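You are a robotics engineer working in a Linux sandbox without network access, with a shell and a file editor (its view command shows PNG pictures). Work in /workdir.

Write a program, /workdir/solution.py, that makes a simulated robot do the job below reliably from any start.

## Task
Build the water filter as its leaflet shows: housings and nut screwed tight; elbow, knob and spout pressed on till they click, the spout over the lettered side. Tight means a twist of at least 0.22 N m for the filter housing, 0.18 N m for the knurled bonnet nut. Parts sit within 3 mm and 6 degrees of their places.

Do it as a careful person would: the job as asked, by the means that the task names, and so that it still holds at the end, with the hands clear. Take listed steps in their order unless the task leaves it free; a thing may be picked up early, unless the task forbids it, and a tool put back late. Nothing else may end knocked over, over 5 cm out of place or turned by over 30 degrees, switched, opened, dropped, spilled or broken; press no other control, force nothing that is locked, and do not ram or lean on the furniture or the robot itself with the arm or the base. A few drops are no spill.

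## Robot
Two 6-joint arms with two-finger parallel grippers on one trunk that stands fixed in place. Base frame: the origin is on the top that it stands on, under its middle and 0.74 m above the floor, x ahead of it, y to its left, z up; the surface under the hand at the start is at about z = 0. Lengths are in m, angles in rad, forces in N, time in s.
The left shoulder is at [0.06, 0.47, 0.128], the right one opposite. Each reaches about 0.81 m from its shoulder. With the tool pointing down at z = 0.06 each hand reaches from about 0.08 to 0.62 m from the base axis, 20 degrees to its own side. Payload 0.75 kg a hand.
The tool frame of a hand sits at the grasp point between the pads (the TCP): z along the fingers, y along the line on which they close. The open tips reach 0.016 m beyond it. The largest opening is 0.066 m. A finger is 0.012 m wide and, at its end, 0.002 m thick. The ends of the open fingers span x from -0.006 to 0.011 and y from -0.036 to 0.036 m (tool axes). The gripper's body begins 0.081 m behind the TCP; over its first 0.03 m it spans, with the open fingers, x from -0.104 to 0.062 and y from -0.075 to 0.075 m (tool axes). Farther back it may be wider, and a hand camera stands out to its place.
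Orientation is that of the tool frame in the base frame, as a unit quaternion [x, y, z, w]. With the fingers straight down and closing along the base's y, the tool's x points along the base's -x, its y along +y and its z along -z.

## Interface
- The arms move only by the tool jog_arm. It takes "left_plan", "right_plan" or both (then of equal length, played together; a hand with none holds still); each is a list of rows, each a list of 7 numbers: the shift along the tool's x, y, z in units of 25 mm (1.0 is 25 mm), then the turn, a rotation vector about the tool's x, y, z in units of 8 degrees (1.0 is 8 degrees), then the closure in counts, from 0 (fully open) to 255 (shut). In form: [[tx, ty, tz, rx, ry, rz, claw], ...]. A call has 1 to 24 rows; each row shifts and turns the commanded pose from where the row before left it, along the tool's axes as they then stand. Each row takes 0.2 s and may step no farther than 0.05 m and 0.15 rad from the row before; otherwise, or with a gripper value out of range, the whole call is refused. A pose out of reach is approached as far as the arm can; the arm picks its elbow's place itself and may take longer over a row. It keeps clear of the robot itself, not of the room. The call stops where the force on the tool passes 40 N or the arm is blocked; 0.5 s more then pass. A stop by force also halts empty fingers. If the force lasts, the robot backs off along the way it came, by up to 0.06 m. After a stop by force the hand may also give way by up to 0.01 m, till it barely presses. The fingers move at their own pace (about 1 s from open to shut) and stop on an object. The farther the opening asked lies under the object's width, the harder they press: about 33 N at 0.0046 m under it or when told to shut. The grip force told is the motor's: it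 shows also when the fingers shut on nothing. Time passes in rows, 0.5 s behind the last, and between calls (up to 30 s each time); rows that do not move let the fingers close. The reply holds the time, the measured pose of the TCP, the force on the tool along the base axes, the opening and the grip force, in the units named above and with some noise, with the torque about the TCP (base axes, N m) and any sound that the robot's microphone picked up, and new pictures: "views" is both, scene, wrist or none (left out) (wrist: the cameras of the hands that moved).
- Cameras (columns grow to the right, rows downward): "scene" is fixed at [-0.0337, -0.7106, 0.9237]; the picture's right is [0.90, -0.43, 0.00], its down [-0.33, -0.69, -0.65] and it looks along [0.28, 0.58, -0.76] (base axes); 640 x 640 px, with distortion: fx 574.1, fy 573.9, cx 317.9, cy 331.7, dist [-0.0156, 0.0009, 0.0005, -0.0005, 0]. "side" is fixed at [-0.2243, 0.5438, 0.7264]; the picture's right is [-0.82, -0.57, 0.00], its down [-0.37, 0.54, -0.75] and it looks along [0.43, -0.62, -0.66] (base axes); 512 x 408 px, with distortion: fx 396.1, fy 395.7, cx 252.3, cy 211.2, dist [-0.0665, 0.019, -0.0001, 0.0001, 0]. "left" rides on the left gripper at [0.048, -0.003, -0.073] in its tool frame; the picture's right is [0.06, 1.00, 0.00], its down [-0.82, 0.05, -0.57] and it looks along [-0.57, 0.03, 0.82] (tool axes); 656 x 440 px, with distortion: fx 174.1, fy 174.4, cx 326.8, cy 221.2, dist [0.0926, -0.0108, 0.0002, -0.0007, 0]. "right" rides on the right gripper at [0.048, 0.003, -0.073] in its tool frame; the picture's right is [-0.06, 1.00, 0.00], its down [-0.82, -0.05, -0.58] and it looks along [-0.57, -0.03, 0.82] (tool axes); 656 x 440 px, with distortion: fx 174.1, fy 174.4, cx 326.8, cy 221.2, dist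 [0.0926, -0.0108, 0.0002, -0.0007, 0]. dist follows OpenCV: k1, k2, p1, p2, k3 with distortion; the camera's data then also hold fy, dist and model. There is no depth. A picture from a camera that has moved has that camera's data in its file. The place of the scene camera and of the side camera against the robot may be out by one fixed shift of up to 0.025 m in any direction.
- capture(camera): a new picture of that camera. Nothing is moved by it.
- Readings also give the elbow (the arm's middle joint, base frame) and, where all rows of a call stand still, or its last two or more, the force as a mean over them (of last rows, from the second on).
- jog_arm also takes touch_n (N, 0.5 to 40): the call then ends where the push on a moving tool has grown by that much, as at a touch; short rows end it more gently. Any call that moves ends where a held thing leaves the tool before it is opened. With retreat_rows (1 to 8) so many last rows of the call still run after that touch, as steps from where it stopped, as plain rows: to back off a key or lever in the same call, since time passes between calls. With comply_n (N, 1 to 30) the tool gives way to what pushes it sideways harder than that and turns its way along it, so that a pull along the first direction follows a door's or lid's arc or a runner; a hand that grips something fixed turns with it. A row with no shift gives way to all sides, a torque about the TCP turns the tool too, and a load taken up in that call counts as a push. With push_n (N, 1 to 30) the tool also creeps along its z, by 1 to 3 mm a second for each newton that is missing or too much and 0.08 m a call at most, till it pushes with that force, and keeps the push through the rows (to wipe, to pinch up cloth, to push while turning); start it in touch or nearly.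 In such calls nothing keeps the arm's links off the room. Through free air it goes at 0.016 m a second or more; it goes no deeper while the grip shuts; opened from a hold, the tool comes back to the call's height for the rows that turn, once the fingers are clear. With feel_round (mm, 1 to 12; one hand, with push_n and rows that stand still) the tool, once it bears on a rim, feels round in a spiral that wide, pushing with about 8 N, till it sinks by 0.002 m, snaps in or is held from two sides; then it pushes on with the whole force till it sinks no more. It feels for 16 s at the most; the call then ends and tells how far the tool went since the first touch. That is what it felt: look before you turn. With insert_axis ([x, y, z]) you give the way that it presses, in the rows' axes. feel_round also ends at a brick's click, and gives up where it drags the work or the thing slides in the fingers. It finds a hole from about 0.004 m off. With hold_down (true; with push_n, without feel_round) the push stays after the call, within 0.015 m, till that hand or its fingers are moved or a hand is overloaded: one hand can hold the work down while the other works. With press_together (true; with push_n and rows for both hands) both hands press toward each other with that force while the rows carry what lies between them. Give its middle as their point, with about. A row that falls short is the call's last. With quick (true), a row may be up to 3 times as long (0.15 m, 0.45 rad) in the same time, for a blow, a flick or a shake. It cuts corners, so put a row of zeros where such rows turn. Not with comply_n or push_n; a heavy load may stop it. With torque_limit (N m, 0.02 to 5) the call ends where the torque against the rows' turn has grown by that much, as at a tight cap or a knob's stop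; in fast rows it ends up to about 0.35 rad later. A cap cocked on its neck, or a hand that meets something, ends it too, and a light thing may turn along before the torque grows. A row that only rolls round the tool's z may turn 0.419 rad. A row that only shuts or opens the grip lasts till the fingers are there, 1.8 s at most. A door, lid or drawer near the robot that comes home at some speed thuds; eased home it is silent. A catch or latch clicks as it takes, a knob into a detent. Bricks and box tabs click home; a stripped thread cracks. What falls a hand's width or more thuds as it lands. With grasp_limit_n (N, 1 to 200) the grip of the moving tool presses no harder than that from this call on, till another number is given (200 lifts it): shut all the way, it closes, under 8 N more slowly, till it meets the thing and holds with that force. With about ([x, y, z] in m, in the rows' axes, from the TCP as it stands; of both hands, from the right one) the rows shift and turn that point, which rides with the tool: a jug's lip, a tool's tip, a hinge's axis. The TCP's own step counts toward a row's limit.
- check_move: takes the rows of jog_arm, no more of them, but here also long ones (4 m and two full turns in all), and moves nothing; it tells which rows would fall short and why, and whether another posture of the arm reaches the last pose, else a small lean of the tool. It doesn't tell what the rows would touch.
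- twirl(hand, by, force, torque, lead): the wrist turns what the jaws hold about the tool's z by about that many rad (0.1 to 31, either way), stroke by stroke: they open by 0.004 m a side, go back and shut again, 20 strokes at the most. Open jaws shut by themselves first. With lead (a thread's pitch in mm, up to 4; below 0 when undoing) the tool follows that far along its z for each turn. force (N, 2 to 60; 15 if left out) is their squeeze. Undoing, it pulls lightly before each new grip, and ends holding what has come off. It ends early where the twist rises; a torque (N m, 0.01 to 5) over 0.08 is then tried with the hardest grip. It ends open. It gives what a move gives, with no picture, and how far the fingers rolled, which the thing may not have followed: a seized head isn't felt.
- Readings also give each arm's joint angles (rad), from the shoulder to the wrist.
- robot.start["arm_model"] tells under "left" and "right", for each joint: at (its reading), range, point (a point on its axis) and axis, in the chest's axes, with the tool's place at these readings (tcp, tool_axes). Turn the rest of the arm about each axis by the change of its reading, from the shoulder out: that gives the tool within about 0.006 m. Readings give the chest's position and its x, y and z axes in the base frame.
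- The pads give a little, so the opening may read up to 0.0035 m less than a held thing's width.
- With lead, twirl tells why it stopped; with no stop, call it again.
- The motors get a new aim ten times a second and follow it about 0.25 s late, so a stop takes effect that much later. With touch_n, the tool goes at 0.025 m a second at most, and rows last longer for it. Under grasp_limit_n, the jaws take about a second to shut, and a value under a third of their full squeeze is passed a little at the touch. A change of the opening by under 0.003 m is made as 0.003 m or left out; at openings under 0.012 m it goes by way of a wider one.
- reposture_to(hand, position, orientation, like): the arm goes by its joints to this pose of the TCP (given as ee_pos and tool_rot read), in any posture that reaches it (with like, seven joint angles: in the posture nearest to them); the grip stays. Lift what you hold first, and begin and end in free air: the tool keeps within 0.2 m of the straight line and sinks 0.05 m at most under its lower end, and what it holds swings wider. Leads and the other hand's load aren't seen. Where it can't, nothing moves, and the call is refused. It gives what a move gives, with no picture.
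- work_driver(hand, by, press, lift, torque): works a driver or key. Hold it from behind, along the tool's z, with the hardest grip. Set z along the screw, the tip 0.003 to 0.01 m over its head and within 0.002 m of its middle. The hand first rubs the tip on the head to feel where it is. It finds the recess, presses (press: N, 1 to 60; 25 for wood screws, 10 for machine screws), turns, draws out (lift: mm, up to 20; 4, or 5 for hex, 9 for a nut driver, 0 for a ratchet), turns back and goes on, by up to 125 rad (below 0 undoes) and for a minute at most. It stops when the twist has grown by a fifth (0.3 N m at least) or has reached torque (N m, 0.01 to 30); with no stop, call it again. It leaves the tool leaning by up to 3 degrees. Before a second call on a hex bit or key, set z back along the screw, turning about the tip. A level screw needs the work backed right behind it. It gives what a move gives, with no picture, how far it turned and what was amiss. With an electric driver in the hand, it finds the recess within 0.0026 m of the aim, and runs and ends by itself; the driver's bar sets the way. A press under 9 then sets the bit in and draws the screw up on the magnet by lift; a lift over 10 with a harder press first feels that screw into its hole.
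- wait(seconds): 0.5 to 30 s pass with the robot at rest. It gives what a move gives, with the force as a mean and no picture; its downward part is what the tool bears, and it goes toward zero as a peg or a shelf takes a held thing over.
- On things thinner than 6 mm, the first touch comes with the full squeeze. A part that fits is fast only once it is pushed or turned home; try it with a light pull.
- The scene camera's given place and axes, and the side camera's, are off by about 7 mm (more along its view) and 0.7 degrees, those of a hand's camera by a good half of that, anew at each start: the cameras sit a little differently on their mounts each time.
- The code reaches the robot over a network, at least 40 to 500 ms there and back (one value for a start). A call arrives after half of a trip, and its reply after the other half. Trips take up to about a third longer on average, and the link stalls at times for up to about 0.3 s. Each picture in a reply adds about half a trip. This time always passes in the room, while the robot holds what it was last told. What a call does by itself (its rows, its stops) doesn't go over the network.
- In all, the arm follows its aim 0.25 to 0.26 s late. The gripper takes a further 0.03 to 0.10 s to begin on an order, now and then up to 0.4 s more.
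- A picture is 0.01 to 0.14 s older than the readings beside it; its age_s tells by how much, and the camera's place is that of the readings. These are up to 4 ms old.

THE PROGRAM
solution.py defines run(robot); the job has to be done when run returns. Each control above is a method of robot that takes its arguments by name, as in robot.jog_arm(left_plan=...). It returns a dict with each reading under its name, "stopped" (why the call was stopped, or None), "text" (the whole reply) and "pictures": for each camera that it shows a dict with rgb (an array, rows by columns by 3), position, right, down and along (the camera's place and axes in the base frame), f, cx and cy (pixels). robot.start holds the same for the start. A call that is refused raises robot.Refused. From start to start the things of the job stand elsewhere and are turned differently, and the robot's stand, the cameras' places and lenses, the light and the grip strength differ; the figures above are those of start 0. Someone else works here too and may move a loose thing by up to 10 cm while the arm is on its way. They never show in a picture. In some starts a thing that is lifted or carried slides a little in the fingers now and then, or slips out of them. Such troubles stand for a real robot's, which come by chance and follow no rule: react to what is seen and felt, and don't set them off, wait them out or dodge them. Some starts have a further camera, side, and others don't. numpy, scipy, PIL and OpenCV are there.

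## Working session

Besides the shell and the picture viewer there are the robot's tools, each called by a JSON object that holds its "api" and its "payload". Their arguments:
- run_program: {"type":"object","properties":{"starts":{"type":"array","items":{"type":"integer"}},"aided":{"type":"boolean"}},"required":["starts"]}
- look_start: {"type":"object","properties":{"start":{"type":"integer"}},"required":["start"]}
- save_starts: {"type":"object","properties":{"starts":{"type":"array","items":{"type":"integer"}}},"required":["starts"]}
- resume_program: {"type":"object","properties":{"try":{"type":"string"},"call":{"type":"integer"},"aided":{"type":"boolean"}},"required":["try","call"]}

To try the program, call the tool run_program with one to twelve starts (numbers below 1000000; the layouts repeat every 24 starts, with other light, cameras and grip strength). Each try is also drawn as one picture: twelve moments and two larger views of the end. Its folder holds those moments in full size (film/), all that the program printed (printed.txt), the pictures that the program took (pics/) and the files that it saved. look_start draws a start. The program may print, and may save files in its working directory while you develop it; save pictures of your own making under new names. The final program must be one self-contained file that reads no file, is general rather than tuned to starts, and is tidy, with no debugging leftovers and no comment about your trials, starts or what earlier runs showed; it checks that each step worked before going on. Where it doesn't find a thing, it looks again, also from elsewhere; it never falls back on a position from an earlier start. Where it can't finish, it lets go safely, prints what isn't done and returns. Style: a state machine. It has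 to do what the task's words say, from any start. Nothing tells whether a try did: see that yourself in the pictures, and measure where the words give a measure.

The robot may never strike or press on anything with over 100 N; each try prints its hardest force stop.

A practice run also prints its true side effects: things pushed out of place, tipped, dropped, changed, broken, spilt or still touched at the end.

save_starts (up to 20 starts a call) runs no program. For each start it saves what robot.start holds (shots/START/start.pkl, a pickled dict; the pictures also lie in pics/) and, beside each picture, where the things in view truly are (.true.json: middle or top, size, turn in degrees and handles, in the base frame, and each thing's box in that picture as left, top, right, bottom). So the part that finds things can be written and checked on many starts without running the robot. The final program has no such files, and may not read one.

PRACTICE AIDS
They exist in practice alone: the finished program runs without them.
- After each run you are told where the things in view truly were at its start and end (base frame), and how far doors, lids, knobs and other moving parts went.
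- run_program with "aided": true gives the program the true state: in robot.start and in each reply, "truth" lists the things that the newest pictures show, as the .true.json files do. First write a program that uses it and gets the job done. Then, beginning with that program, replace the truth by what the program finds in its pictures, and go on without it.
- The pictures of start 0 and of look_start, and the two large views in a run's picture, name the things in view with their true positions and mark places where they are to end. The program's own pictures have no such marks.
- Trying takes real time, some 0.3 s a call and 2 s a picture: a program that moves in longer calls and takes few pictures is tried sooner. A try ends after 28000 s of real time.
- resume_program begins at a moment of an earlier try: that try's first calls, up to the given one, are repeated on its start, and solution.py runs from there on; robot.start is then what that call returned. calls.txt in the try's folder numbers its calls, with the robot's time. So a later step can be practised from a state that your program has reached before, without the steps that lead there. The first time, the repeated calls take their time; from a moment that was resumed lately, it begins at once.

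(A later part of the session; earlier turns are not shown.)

{"api": "run_program", "payload": {"starts": [116,117,118,119,120,121,122,123,124,125], "aided": true}}

```text
start 116: the program ran to its end; ended at 1580 s after 797 calls; force stops 0; side effects: none; picture: runs/051_start116/film.png
truly, at the start (base frame, m): filter base middle [0.17, -0.055, 0.028], turned -76.0 degrees; green check valve middle [0.042, 0.077, 0.006], turned -107.0 degrees; red gasket middle [0.057, 0.235, 0.014], turned -112.0 degrees; pleated sediment cartridge middle [0.201, 0.164, 0.043], turned -63.0 degrees; cartridge stopper middle [0.255, -0.392, 0.024], turned -86.0 degrees; red gasket middle [0.023, 0.149, 0.014], turned -112.0 degrees; carbon cartridge middle [0.257, 0.271, 0.043], turned -99.0 degrees; cartridge stopper middle [0.258, -0.442, 0.024], turned -87.0 degrees; brass valve core middle [0.046, -0.282, 0.023], turned -85.0 degrees; spout collar middle [0.041, -0.156, 0.008], turned -99.0 degrees; inlet elbow middle [0.253, -0.324, 0.029], turned -97.0 degrees; filter housing middle [0.351, 0.127, 0.065], turned -58.0 degrees; filter housing middle [0.451, 0.221, 0.065], turned -65.0 degrees; knurled bonnet nut middle [0.312, -0.192, 0.007], turned -62.0 degrees; blue tap knob middle [0.339, -0.301, 0.012], turned -106.0 degrees; gooseneck spout middle [0.24, -0.478, 0.072], turned -128.0 degrees
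truly, at the end (base frame, m): filter base middle [0.17, -0.055, 0.028], turned -76.0 degrees; green check valve middle [0.138, 0.075, 0.036], turned -42.0 degrees; red gasket middle [0.057, 0.235, 0.014], turned -112.0 degrees; pleated sediment cartridge middle [0.201, 0.164, 0.043], turned -63.0 degrees; cartridge stopper middle [0.255, -0.392, 0.024], turned -86.0 degrees; red gasket middle [0.023, 0.149, 0.014], turned -112.0 degrees; carbon cartridge middle [0.257, 0.271, 0.043], turned -99.0 degrees; cartridge stopper middle [0.258, -0.442, 0.024], turned -86.0 degrees; brass valve core middle [0.046, -0.282, 0.023], turned -85.0 degrees; spout collar middle [0.041, -0.156, 0.008], turned -99.0 degrees; inlet elbow middle [0.292, -0.201, 0.008], turned -106.0 degrees; filter housing middle [0.352, 0.127, 0.065], turned -58.0 degrees; filter housing middle [0.426, 0.293, 0.029], turned 17.0 degrees; knurled bonnet nut middle [0.312, -0.191, 0.007], turned -62.0 degrees; blue tap knob middle [0.339, -0.301, 0.012], turned -106.0 degrees; gooseneck spout middle [0.24, -0.479, 0.071], turned -128.0 degrees
check valve, bring: dropped for practice
check valve, bring: dropped for practice
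elbow, bring: dropped for practice
elbow, search: it is nowhere to be seen
elbow, search: it is nowhere to be seen
elbow, search: it is nowhere to be seen
elbow, search: it is nowhere to be seen
elbow, search: it is nowhere to be seen

start 117: the program ran to its end; ended at 902 s after 589 calls; force stops 0; side effects: none; picture: runs/051_start117/film.png
truly, at the start (base frame, m): filter base middle [0.215, -0.031, 0.028], turned -85.0 degrees; green check valve middle [0.09, 0.094, 0.006], turned -74.0 degrees; red gasket middle [0.068, 0.335, 0.014], turned -88.0 degrees; pleated sediment cartridge middle [0.286, 0.169, 0.043], turned -110.0 degrees; cartridge stopper middle [0.265, -0.363, 0.024], turned -89.0 degrees; red gasket middle [0.071, 0.243, 0.014], turned -88.0 degrees; carbon cartridge middle [0.227, 0.262, 0.043], turned -58.0 degrees; cartridge stopper middle [0.265, -0.413, 0.024], turned -89.0 degrees; brass valve core middle [0.055, -0.306, 0.023], turned -77.0 degrees; spout collar middle [0.092, -0.138, 0.008], turned -95.0 degrees; inlet elbow middle [0.264, -0.295, 0.029], turned -89.0 degrees; filter housing middle [0.337, 0.059, 0.065], turned -70.0 degrees; filter housing middle [0.341, 0.324, 0.065], turned -113.0 degrees; knurled bonnet nut middle [0.384, -0.175, 0.007], turned -113.0 degrees; blue tap knob middle [0.377, -0.293, 0.012], turned -57.0 degrees; gooseneck spout middle [0.244, -0.468, 0.072], turned -89.0 degrees
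truly, at the end (base frame, m): filter base middle [0.215, -0.031, 0.028], turned -85.0 degrees; red gasket middle [0.208, 0.045, 0.033], turned 62.0 degrees; pleated sediment cartridge middle [0.286, 0.169, 0.043], turned -110.0 degrees; cartridge stopper middle [0.265, -0.363, 0.024], turned -89.0 degrees; red gasket middle [0.068, 0.245, 0.011], turned -90.0 degrees; carbon cartridge middle [0.227, 0.262, 0.043], turned -58.0 degrees; cartridge stopper middle [0.265, -0.413, 0.024], turned -89.0 degrees; brass valve core middle [0.055, -0.306, 0.023], turned -77.0 degrees; spout collar middle [0.092, -0.138, 0.008], turned -95.0 degrees; inlet elbow middle [0.264, -0.295, 0.029], turned -89.0 degrees; filter housing middle [0.337, 0.059, 0.065], turned -70.0 degrees; filter housing middle [0.341, 0.324, 0.065], turned -113.0 degrees; knurled bonnet nut middle [0.384, -0.175, 0.007], turned -113.0 degrees; blue tap knob middle [0.377, -0.293, 0.012], turned -57.0 degrees; gooseneck spout middle [0.244, -0.468, 0.072], turned -89.0 degrees; fittings rack middle [0.265, -0.378, 0.011], turned -89.0 degrees
gasket, bring: dropped for practice
gasket, grasp: the fingers did not close on it
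gasket, bring: dropped for practice
gasket, bring: dropped for practice
check valve, bring: dropped for practice
check valve, bring: dropped for practice
The filter is built.

start 118: the program ran to its end; ended at 930 s after 674 calls; force stops 0; side effects: none; picture: runs/051_start118/film.png
truly, at the start (base frame, m): filter base middle [0.167, -0.046, 0.028], turned -71.0 degrees; green check valve middle [-0.013, 0.092, 0.006], turned -96.0 degrees; red gasket middle [-0.022, 0.292, 0.014], turned -85.0 degrees; pleated sediment cartridge middle [0.055, 0.174, 0.043], turned -99.0 degrees; cartridge stopper middle [0.206, -0.331, 0.024], turned -90.0 degrees; red gasket middle [-0.014, 0.2, 0.014], turned -85.0 degrees; carbon cartridge middle [0.163, 0.261, 0.043], turned -82.0 degrees; cartridge stopper middle [0.205, -0.381, 0.024], turned -90.0 degrees; brass valve core middle [0.13, -0.345, 0.023], turned -107.0 degrees; spout collar middle [0.036, -0.19, 0.008], turned -103.0 degrees; inlet elbow middle [0.206, -0.263, 0.029], turned -90.0 degrees; filter housing middle [0.361, 0.166, 0.065], turned -63.0 degrees; filter housing middle [0.276, 0.274, 0.065], turned -56.0 degrees; knurled bonnet nut middle [0.294, -0.263, 0.007], turned -82.0 degrees; blue tap knob middle [0.28, -0.353, 0.012], turned -92.0 degrees; gooseneck spout middle [0.184, -0.436, 0.072], turned -90.0 degrees
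truly, at the end (base frame, m): filter base middle [0.167, -0.046, 0.028], turned -71.0 degrees; green check valve middle [-0.012, 0.051, 0.006], turned 147.0 degrees; red gasket middle [-0.022, 0.292, 0.014], turned -85.0 degrees; pleated sediment cartridge middle [0.055, 0.174, 0.043], turned -99.0 degrees; cartridge stopper middle [0.206, -0.331, 0.024], turned -90.0 degrees; red gasket middle [-0.014, 0.2, 0.014], turned -85.0 degrees; carbon cartridge middle [0.163, 0.261, 0.043], turned -82.0 degrees; cartridge stopper middle [0.205, -0.381, 0.024], turned -90.0 degrees; brass valve core middle [0.13, -0.345, 0.023], turned -107.0 degrees; spout collar middle [0.036, -0.19, 0.008], turned -103.0 degrees; inlet elbow middle [0.206, -0.263, 0.029], turned -90.0 degrees; filter housing middle [0.361, 0.166, 0.065], turned -63.0 degrees; filter housing middle [0.276, 0.274, 0.065], turned -56.0 degrees; knurled bonnet nut middle [0.294, -0.263, 0.007], turned -82.0 degrees; blue tap knob middle [0.28, -0.353, 0.012], turned -92.0 degrees; gooseneck spout middle [0.184, -0.436, 0.072], turned -90.0 degrees
check valve, bring: dropped for practice
check valve, search: it is nowhere to be seen
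check valve, search: it is nowhere to be seen
check valve, search: it is nowhere to be seen
check valve, search: it is nowhere to be seen
check valve, search: it is nowhere to be seen
check valve, search: it is nowhere to be seen
check valve, search: it is nowhere to be seen
check valve, search: it is nowhere to be seen
Not done: check valve

start 119: the program ran to its end; ended at 1019 s after 633 calls; force stops 0; side effects: none; picture: runs/051_start119/film.png
truly, at the start (base frame, m): filter base middle [0.218, -0.053, 0.028], turned -109.0 degrees; green check valve middle [0.025, 0.072, 0.006], turned -97.0 degrees; red gasket middle [0.047, 0.313, 0.014], turned -58.0 degrees; pleated sediment cartridge middle [0.211, 0.214, 0.043], turned -62.0 degrees; cartridge stopper middle [0.22, -0.391, 0.024], turned -80.0 degrees; red gasket middle [0.095, 0.235, 0.014], turned -58.0 degrees; carbon cartridge middle [0.316, 0.261, 0.043], turned -68.0 degrees; cartridge stopper middle [0.217, -0.44, 0.024], turned -82.0 degrees; brass valve core middle [0.029, -0.237, 0.023], turned -87.0 degrees; spout collar middle [0.078, -0.282, 0.008], turned -79.0 degrees; inlet elbow middle [0.225, -0.323, 0.029], turned -89.0 degrees; filter housing middle [0.365, 0.165, 0.065], turned -83.0 degrees; filter housing middle [0.237, 0.344, 0.065], turned -73.0 degrees; knurled bonnet nut middle [0.348, -0.202, 0.007], turned -84.0 degrees; blue tap knob middle [0.338, -0.32, 0.012], turned -98.0 degrees; gooseneck spout middle [0.192, -0.489, 0.072], turned -106.0 degrees
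truly, at the end (base frame, m): filter base middle [0.218, -0.053, 0.028], turned -109.0 degrees; red gasket middle [0.052, 0.319, 0.014], turned -63.0 degrees; pleated sediment cartridge middle [0.211, 0.214, 0.043], turned -62.0 degrees; cartridge stopper middle [0.22, -0.391, 0.024], turned -80.0 degrees; red gasket middle [0.241, 0.019, 0.033], turned 58.0 degrees; carbon cartridge middle [0.316, 0.261, 0.043], turned -68.0 degrees; cartridge stopper middle [0.217, -0.44, 0.024], turned -82.0 degrees; brass valve core middle [0.029, -0.237, 0.023], turned -87.0 degrees; spout collar middle [0.078, -0.282, 0.008], turned -79.0 degrees; inlet elbow middle [0.225, -0.323, 0.029], turned -89.0 degrees; filter housing middle [0.371, 0.242, 0.029], turned -4.0 degrees; filter housing middle [0.237, 0.344, 0.065], turned -73.0 degrees; knurled bonnet nut middle [0.348, -0.202, 0.007], turned -84.0 degrees; blue tap knob middle [0.338, -0.32, 0.012], turned -98.0 degrees; gooseneck spout middle [0.192, -0.489, 0.072], turned -106.0 degrees; fittings rack middle [0.22, -0.405, 0.011], turned -94.0 degrees
check valve, bring: dropped for practice
check valve, grasp: the fingers did not close on it
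check valve, approach: it is not where it was
check valve, bring: dropped for practice
check valve, bring: dropped for practice
gasket, bring: dropped for practice
The filter is built.

start 120: the program ran to its end; ended at 1136 s after 681 calls; force stops 0; side effects: none; picture: runs/051_start120/film.png
truly, at the start (base frame, m): filter base middle [0.171, -0.049, 0.028], turned -89.0 degrees; green check valve middle [0.259, 0.093, 0.006], turned -91.0 degrees; red gasket middle [0.05, 0.231, 0.014], turned -122.0 degrees; pleated sediment cartridge middle [0.209, 0.158, 0.043], turned -92.0 degrees; cartridge stopper middle [0.23, -0.378, 0.024], turned -88.0 degrees; red gasket middle [0.001, 0.153, 0.014], turned -122.0 degrees; carbon cartridge middle [0.28, 0.258, 0.043], turned -109.0 degrees; cartridge stopper middle [0.232, -0.428, 0.024], turned -88.0 degrees; brass valve core middle [0.079, -0.281, 0.023], turned -123.0 degrees; spout collar middle [0.067, -0.216, 0.008], turned -100.0 degrees; inlet elbow middle [0.228, -0.31, 0.029], turned -88.0 degrees; filter housing middle [0.351, 0.112, 0.065], turned -89.0 degrees; filter housing middle [0.419, 0.234, 0.065], turned -118.0 degrees; knurled bonnet nut middle [0.275, -0.189, 0.007], turned -106.0 degrees; blue tap knob middle [0.333, -0.296, 0.012], turned -80.0 degrees; gooseneck spout middle [0.212, -0.483, 0.072], turned -88.0 degrees
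truly, at the end (base frame, m): filter base middle [0.171, -0.049, 0.028], turned -89.0 degrees; green check valve middle [0.259, 0.093, 0.006], turned -91.0 degrees; red gasket middle [0.05, 0.231, 0.014], turned -122.0 degrees; pleated sediment cartridge middle [0.209, 0.158, 0.043], turned -92.0 degrees; cartridge stopper middle [0.23, -0.378, 0.024], turned -88.0 degrees; red gasket middle [0.001, 0.153, 0.014], turned -122.0 degrees; carbon cartridge middle [0.28, 0.258, 0.043], turned -109.0 degrees; cartridge stopper middle [0.232, -0.428, 0.024], turned -88.0 degrees; brass valve core middle [0.174, -0.123, 0.053], turned 168.0 degrees; spout collar middle [0.067, -0.216, 0.008], turned -100.0 degrees; inlet elbow middle [0.228, -0.31, 0.029], turned -88.0 degrees; filter housing middle [0.351, 0.112, 0.065], turned -89.0 degrees; filter housing middle [0.419, 0.234, 0.065], turned -118.0 degrees; knurled bonnet nut middle [0.173, -0.123, 0.05], turned 114.0 degrees; blue tap knob middle [0.333, -0.296, 0.012], turned -80.0 degrees; gooseneck spout middle [0.212, -0.483, 0.072], turned -88.0 degrees
bonnet nut, bring: dropped for practice
bonnet nut, bring: dropped for practice
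bonnet nut, bring: dropped for practice
bonnet nut, bring: dropped for practice
bonnet nut, bring: dropped for practice
The filter is built.

start 121: the program ran to its end; ended at 1984 s after 737 calls; force stops 0; side effects: none; picture: runs/051_start121/film.png
truly, at the start (base frame, m): filter base middle [0.191, -0.062, 0.028], turned -106.0 degrees; green check valve middle [0.067, 0.09, 0.006], turned -59.0 degrees; red gasket middle [0.161, 0.307, 0.014], turned -90.0 degrees; pleated sediment cartridge middle [0.194, 0.138, 0.043], turned -72.0 degrees; cartridge stopper middle [0.279, -0.402, 0.024], turned -84.0 degrees; red gasket middle [0.161, 0.215, 0.014], turned -90.0 degrees; carbon cartridge middle [0.267, 0.283, 0.043], turned -129.0 degrees; cartridge stopper middle [0.281, -0.452, 0.024], turned -84.0 degrees; brass valve core middle [0.066, -0.356, 0.023], turned -72.0 degrees; spout collar middle [0.147, -0.288, 0.008], turned -127.0 degrees; inlet elbow middle [0.277, -0.335, 0.029], turned -95.0 degrees; filter housing middle [0.351, 0.129, 0.065], turned -122.0 degrees; filter housing middle [0.361, 0.291, 0.065], turned -73.0 degrees; knurled bonnet nut middle [0.347, -0.237, 0.007], turned -84.0 degrees; blue tap knob middle [0.352, -0.409, 0.012], turned -101.0 degrees; gooseneck spout middle [0.254, -0.479, 0.072], turned -101.0 degrees
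truly, at the end (base frame, m): filter base middle [0.191, -0.062, 0.028], turned -106.0 degrees; green check valve middle [0.067, 0.09, 0.006], turned -59.0 degrees; red gasket middle [0.161, 0.307, 0.014], turned -90.0 degrees; pleated sediment cartridge middle [0.194, 0.138, 0.043], turned -72.0 degrees; cartridge stopper middle [0.278, -0.401, 0.024], turned -85.0 degrees; red gasket middle [0.161, 0.215, 0.014], turned -90.0 degrees; carbon cartridge middle [0.267, 0.283, 0.043], turned -129.0 degrees; cartridge stopper middle [0.279, -0.451, 0.024], turned -78.0 degrees; brass valve core middle [0.066, -0.356, 0.023], turned -72.0 degrees; spout collar middle [0.154, -0.186, 0.038], turned 1.0 degrees; inlet elbow middle [0.277, -0.335, 0.029], turned -95.0 degrees; filter housing middle [0.351, 0.129, 0.065], turned -122.0 degrees; filter housing middle [0.361, 0.291, 0.065], turned -73.0 degrees; knurled bonnet nut middle [0.347, -0.237, 0.007], turned -84.0 degrees; blue tap knob middle [0.352, -0.409, 0.012], turned -101.0 degrees; gooseneck spout middle [0.134, -0.18, 0.096], turned -108.0 degrees
collar, bring: dropped for practice
spout, bring: dropped for practice
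spout, bring: dropped for practice
spout, bring: dropped for practice
spout, bring: stopped in row 6 (right hand): the held thing left the tool; the commanded p
spout, bring: stopped in row 5 (right hand): the held thing left the tool; the commanded p
spout, release: the base is not where it was
The filter is built.

start 122: the program ran to its end; ended at 2019 s after 753 calls; force stops 2, the hardest at 45 N; side effects: none; picture: runs/051_start122/film.png
truly, at the start (base frame, m): filter base middle [0.151, -0.059, 0.028], turned -89.0 degrees; green check valve middle [0.256, 0.154, 0.006], turned -74.0 degrees; red gasket middle [0.053, 0.255, 0.014], turned -75.0 degrees; pleated sediment cartridge middle [0.161, 0.22, 0.043], turned -129.0 degrees; cartridge stopper middle [0.251, -0.382, 0.024], turned -100.0 degrees; red gasket middle [0.077, 0.166, 0.014], turned -75.0 degrees; carbon cartridge middle [0.327, 0.209, 0.043], turned -120.0 degrees; cartridge stopper middle [0.242, -0.432, 0.024], turned -100.0 degrees; brass valve core middle [0.061, -0.29, 0.023], turned -115.0 degrees; spout collar middle [0.024, -0.171, 0.008], turned -125.0 degrees; inlet elbow middle [0.263, -0.316, 0.029], turned -100.0 degrees; filter housing middle [0.368, 0.132, 0.065], turned -65.0 degrees; filter housing middle [0.419, 0.231, 0.065], turned -118.0 degrees; knurled bonnet nut middle [0.308, -0.176, 0.007], turned -77.0 degrees; blue tap knob middle [0.355, -0.369, 0.012], turned -112.0 degrees; gooseneck spout middle [0.211, -0.482, 0.072], turned -100.0 degrees
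truly, at the end (base frame, m): filter base middle [0.151, -0.059, 0.028], turned -89.0 degrees; green check valve middle [0.256, 0.154, 0.006], turned -74.0 degrees; red gasket middle [0.053, 0.255, 0.014], turned -75.0 degrees; pleated sediment cartridge middle [0.161, 0.22, 0.043], turned -129.0 degrees; cartridge stopper middle [0.254, -0.379, 0.024], turned -94.0 degrees; red gasket middle [0.077, 0.166, 0.014], turned -75.0 degrees; carbon cartridge middle [0.327, 0.209, 0.043], turned -120.0 degrees; cartridge stopper middle [0.243, -0.427, 0.024], turned -88.0 degrees; brass valve core middle [0.061, -0.29, 0.023], turned -115.0 degrees; spout collar middle [0.154, -0.189, 0.038], turned 140.0 degrees; inlet elbow middle [0.266, -0.312, 0.029], turned -101.0 degrees; filter housing middle [0.368, 0.132, 0.065], turned -65.0 degrees; filter housing middle [0.419, 0.231, 0.065], turned -118.0 degrees; knurled bonnet nut middle [0.308, -0.176, 0.007], turned -77.0 degrees; blue tap knob middle [0.355, -0.369, 0.012], turned -112.0 degrees; gooseneck spout middle [0.13, -0.189, 0.097], turned -92.0 degrees
spout, bring: dropped for practice
spout, bring: dropped for practice
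spout, bring: dropped for practice
spout, approach: stopped in row 1 (right hand): the force on the tool passed its limit at 
spout, approach: stopped in row 1 (right hand): the force on the tool passed its limit at 
spout, grasp: stopped in row 4 (right hand): the held thing left the tool; the commanded p

start 123: the program ran to its end; ended at 1143 s after 611 calls; force stops 0; side effects: none; picture: runs/051_start123/film.png
truly, at the start (base frame, m): filter base middle [0.147, -0.069, 0.028], turned -91.0 degrees; green check valve middle [0.039, 0.13, 0.006], turned -90.0 degrees; red gasket middle [0.07, 0.296, 0.014], turned -115.0 degrees; pleated sediment cartridge middle [0.218, 0.215, 0.043], turned -79.0 degrees; cartridge stopper middle [0.245, -0.352, 0.024], turned -85.0 degrees; red gasket middle [0.032, 0.212, 0.014], turned -115.0 degrees; carbon cartridge middle [0.33, 0.207, 0.043], turned -88.0 degrees; cartridge stopper middle [0.25, -0.402, 0.024], turned -85.0 degrees; brass valve core middle [0.08, -0.333, 0.023], turned -107.0 degrees; spout collar middle [0.098, -0.266, 0.008], turned -94.0 degrees; inlet elbow middle [0.239, -0.285, 0.029], turned -85.0 degrees; filter housing middle [0.279, 0.06, 0.065], turned -104.0 degrees; filter housing middle [0.327, 0.28, 0.065], turned -57.0 degrees; knurled bonnet nut middle [0.271, -0.161, 0.007], turned -90.0 degrees; blue tap knob middle [0.339, -0.319, 0.012], turned -64.0 degrees; gooseneck spout middle [0.234, -0.458, 0.072], turned -85.0 degrees
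truly, at the end (base frame, m): filter base middle [0.147, -0.069, 0.028], turned -91.0 degrees; green check valve middle [0.039, 0.13, 0.006], turned -90.0 degrees; red gasket middle [0.07, 0.296, 0.014], turned -115.0 degrees; pleated sediment cartridge middle [0.218, 0.215, 0.043], turned -79.0 degrees; cartridge stopper middle [0.245, -0.352, 0.024], turned -85.0 degrees; red gasket middle [0.032, 0.212, 0.014], turned -115.0 degrees; carbon cartridge middle [0.33, 0.207, 0.043], turned -88.0 degrees; cartridge stopper middle [0.25, -0.402, 0.024], turned -85.0 degrees; brass valve core middle [0.08, -0.333, 0.023], turned -107.0 degrees; spout collar middle [0.146, -0.2, 0.038], turned -95.0 degrees; inlet elbow middle [0.239, -0.285, 0.029], turned -85.0 degrees; filter housing middle [0.279, 0.06, 0.065], turned -104.0 degrees; filter housing middle [0.327, 0.28, 0.065], turned -57.0 degrees; knurled bonnet nut middle [0.271, -0.161, 0.007], turned -90.0 degrees; blue tap knob middle [0.339, -0.319, 0.012], turned -64.0 degrees; gooseneck spout middle [0.234, -0.458, 0.072], turned -85.0 degrees
collar, bring: dropped for practice
collar, bring: dropped for practice
collar, bring: dropped for practice
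collar, grasp: stopped in row 4 (right hand): the held thing left the tool; the commanded 
collar, bring: dropped for practice
collar, bring: dropped for practice
The filter is built.

start 124: the program ran to its end; ended at 1258 s after 566 calls; force stops 0; side effects: none; picture: runs/051_start124/film.png
truly, at the start (base frame, m): filter base middle [0.213, -0.04, 0.028], turned -90.0 degrees; green check valve middle [0.164, 0.149, 0.006], turned -78.0 degrees; red gasket middle [0.218, 0.341, 0.014], turned -85.0 degrees; pleated sediment cartridge middle [0.214, 0.157, 0.043], turned -85.0 degrees; cartridge stopper middle [0.264, -0.316, 0.024], turned -88.0 degrees; red gasket middle [0.226, 0.249, 0.014], turned -85.0 degrees; carbon cartridge middle [0.309, 0.152, 0.043], turned -78.0 degrees; cartridge stopper middle [0.266, -0.366, 0.024], turned -88.0 degrees; brass valve core middle [0.057, -0.271, 0.023], turned -68.0 degrees; spout collar middle [0.131, -0.254, 0.008], turned -120.0 degrees; inlet elbow middle [0.261, -0.249, 0.029], turned -88.0 degrees; filter housing middle [0.348, 0.052, 0.065], turned -69.0 degrees; filter housing middle [0.374, 0.273, 0.065], turned -115.0 degrees; knurled bonnet nut middle [0.358, -0.315, 0.007], turned -95.0 degrees; blue tap knob middle [0.354, -0.415, 0.012], turned -101.0 degrees; gooseneck spout middle [0.247, -0.422, 0.072], turned -88.0 degrees
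truly, at the end (base frame, m): filter base middle [0.213, -0.04, 0.028], turned -90.0 degrees; green check valve middle [0.164, 0.149, 0.006], turned -78.0 degrees; red gasket middle [0.218, 0.341, 0.014], turned -85.0 degrees; pleated sediment cartridge middle [0.213, 0.036, 0.087], turned -26.0 degrees; cartridge stopper middle [0.214, 0.035, 0.131], turned 175.0 degrees; red gasket middle [0.226, 0.249, 0.014], turned -85.0 degrees; carbon cartridge middle [0.309, 0.152, 0.043], turned -78.0 degrees; cartridge stopper middle [0.266, -0.366, 0.024], turned -88.0 degrees; brass valve core middle [0.057, -0.271, 0.023], turned -68.0 degrees; spout collar middle [0.131, -0.254, 0.008], turned -120.0 degrees; inlet elbow middle [0.261, -0.249, 0.029], turned -88.0 degrees; filter housing middle [0.348, 0.052, 0.065], turned -69.0 degrees; filter housing middle [0.374, 0.273, 0.065], turned -115.0 degrees; knurled bonnet nut middle [0.358, -0.315, 0.007], turned -95.0 degrees; blue tap knob middle [0.354, -0.415, 0.012], turned -101.0 degrees; gooseneck spout middle [0.247, -0.422, 0.072], turned -88.0 degrees
stopper, bring: dropped for practice
stopper, bring: dropped for practice
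stopper, bring: dropped for practice
stopper, bring: dropped for practice
The filter is built.

start 125: the program ran to its end; ended at 1234 s after 583 calls; force stops 0; side effects: none; picture: runs/051_start125/film.png
truly, at the start (base frame, m): filter base middle [0.168, -0.033, 0.028], turned -78.0 degrees; green check valve middle [0.169, 0.171, 0.006], turned -89.0 degrees; red gasket middle [0.077, 0.332, 0.014], turned -75.0 degrees; pleated sediment cartridge middle [0.241, 0.218, 0.043], turned -81.0 degrees; cartridge stopper middle [0.262, -0.351, 0.024], turned -87.0 degrees; red gasket middle [0.101, 0.243, 0.014], turned -75.0 degrees; carbon cartridge middle [0.25, 0.3, 0.043], turned -71.0 degrees; cartridge stopper middle [0.265, -0.401, 0.024], turned -87.0 degrees; brass valve core middle [0.056, -0.209, 0.023], turned -118.0 degrees; spout collar middle [0.116, -0.257, 0.008], turned -88.0 degrees; inlet elbow middle [0.258, -0.283, 0.029], turned -87.0 degrees; filter housing middle [0.334, 0.068, 0.065], turned -94.0 degrees; filter housing middle [0.354, 0.154, 0.065], turned -121.0 degrees; knurled bonnet nut middle [0.37, -0.275, 0.007], turned -93.0 degrees; blue tap knob middle [0.346, -0.402, 0.012], turned -105.0 degrees; gooseneck spout middle [0.246, -0.457, 0.072], turned -87.0 degrees
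truly, at the end (base frame, m): filter base middle [0.168, -0.033, 0.028], turned -78.0 degrees; green check valve middle [0.169, 0.171, 0.006], turned -89.0 degrees; red gasket middle [0.077, 0.332, 0.014], turned -75.0 degrees; pleated sediment cartridge middle [0.241, 0.218, 0.043], turned -81.0 degrees; cartridge stopper middle [0.261, -0.351, 0.024], turned -87.0 degrees; red gasket middle [0.101, 0.243, 0.014], turned -75.0 degrees; carbon cartridge middle [0.25, 0.3, 0.043], turned -71.0 degrees; cartridge stopper middle [0.264, -0.401, 0.024], turned -87.0 degrees; brass valve core middle [0.056, -0.209, 0.023], turned -118.0 degrees; spout collar middle [0.116, -0.257, 0.008], turned -88.0 degrees; inlet elbow middle [0.138, 0.105, 0.061], turned -77.0 degrees; filter housing middle [0.334, 0.068, 0.065], turned -94.0 degrees; filter housing middle [0.17, -0.042, 0.1], turned -56.0 degrees; knurled bonnet nut middle [0.37, -0.275, 0.007], turned -93.0 degrees; blue tap knob middle [0.346, -0.402, 0.012], turned -105.0 degrees; gooseneck spout middle [0.246, -0.457, 0.072], turned -87.0 degrees
elbow, bring: dropped for practice
elbow, bring: dropped for practice
housing, bring: dropped for practice
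housing, bring: dropped for practice
The filter is built.
```

```bash
cd /workdir && ls && ls src dev runs | head -150 && wc -l src/*.py
```

```text
bak
build.py
data
dev
pics
runs
shots
solution.py
src
start0
view
dev:
_e.py
_h.py
_resume.py
_t.py
_w.py
_x.py
_y.py
bias.py
bt.py
c1.py
c2.py
c3.py
cal5.pkl
cam0.py
drop.py
ed.py
ef.py
ev.py
fv.py
hold.py
hooks.py
hs.py
ht.py
it.py
j1.py
jj.py
k1.py
kin.py
lag.py
lag2.py
lag3.py
lib.py
lk.py
m1.py
m2.py
mc.py
mk.py
mont.py
nt.sh
oj.py
ov.py
pb.py
pl.py
poses0.pkl
poses24.pkl
poses48.pkl
poses72.pkl
prof.py
res.py
s108.py
sg.py
sn.py
sr.py
stat.py
sum.sh
sv0.py
sv1.py
sv2.py
sv3.py
sv4.py
sv5.py
sy.py
t1.py
t2.py
t3.py
t4.py
t5.py
t6.py
t7.py
t8.py
t9.py
tr.py
ut.py
v1.py
v2.py
v3.py
x0.py
x1.py
yw.py

runs:
004_start0
005_start0
005_start24
005_start48
005_start72
006_start0
007_start0
008_start0
009_start2
009_start3
010_start2
010_start3
011_start2
012_start2
012_start3
012_start4
013_start2
014_start2
014_start5
015_start5
016_start5
017_start0
018_start5
019_start5
020_start5
021_start10
021_start11
021_start12
021_start13
021_start14
021_start16
021_start17
021_start18
021_start6
021_start7
021_start8
021_start9
022_start1
022_start15
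022_start19
022_start20
022_start22
022_start23
023_start25
023_start31
023_start35
023_start36
023_start38
023_start39
024_start36
025_start36
026_start36
027_start35
028_start35
029_start34
029_start46
029_start47
029_start49
029_start55
029_start63
030_start46
031_start49
032_start49
033_start49
034_start49
035_start49
036_start100
036_start101
    95 src/a_geometry.py
   275 src/b_shapes.py
   266 src/c_vision.py
   224 src/d_arm.py
   107 src/e_calibration.py
   170 src/f_room.py
   220 src/g_search.py
   115 src/h_steps.py
   820 src/i_job.py
  2292 total
```

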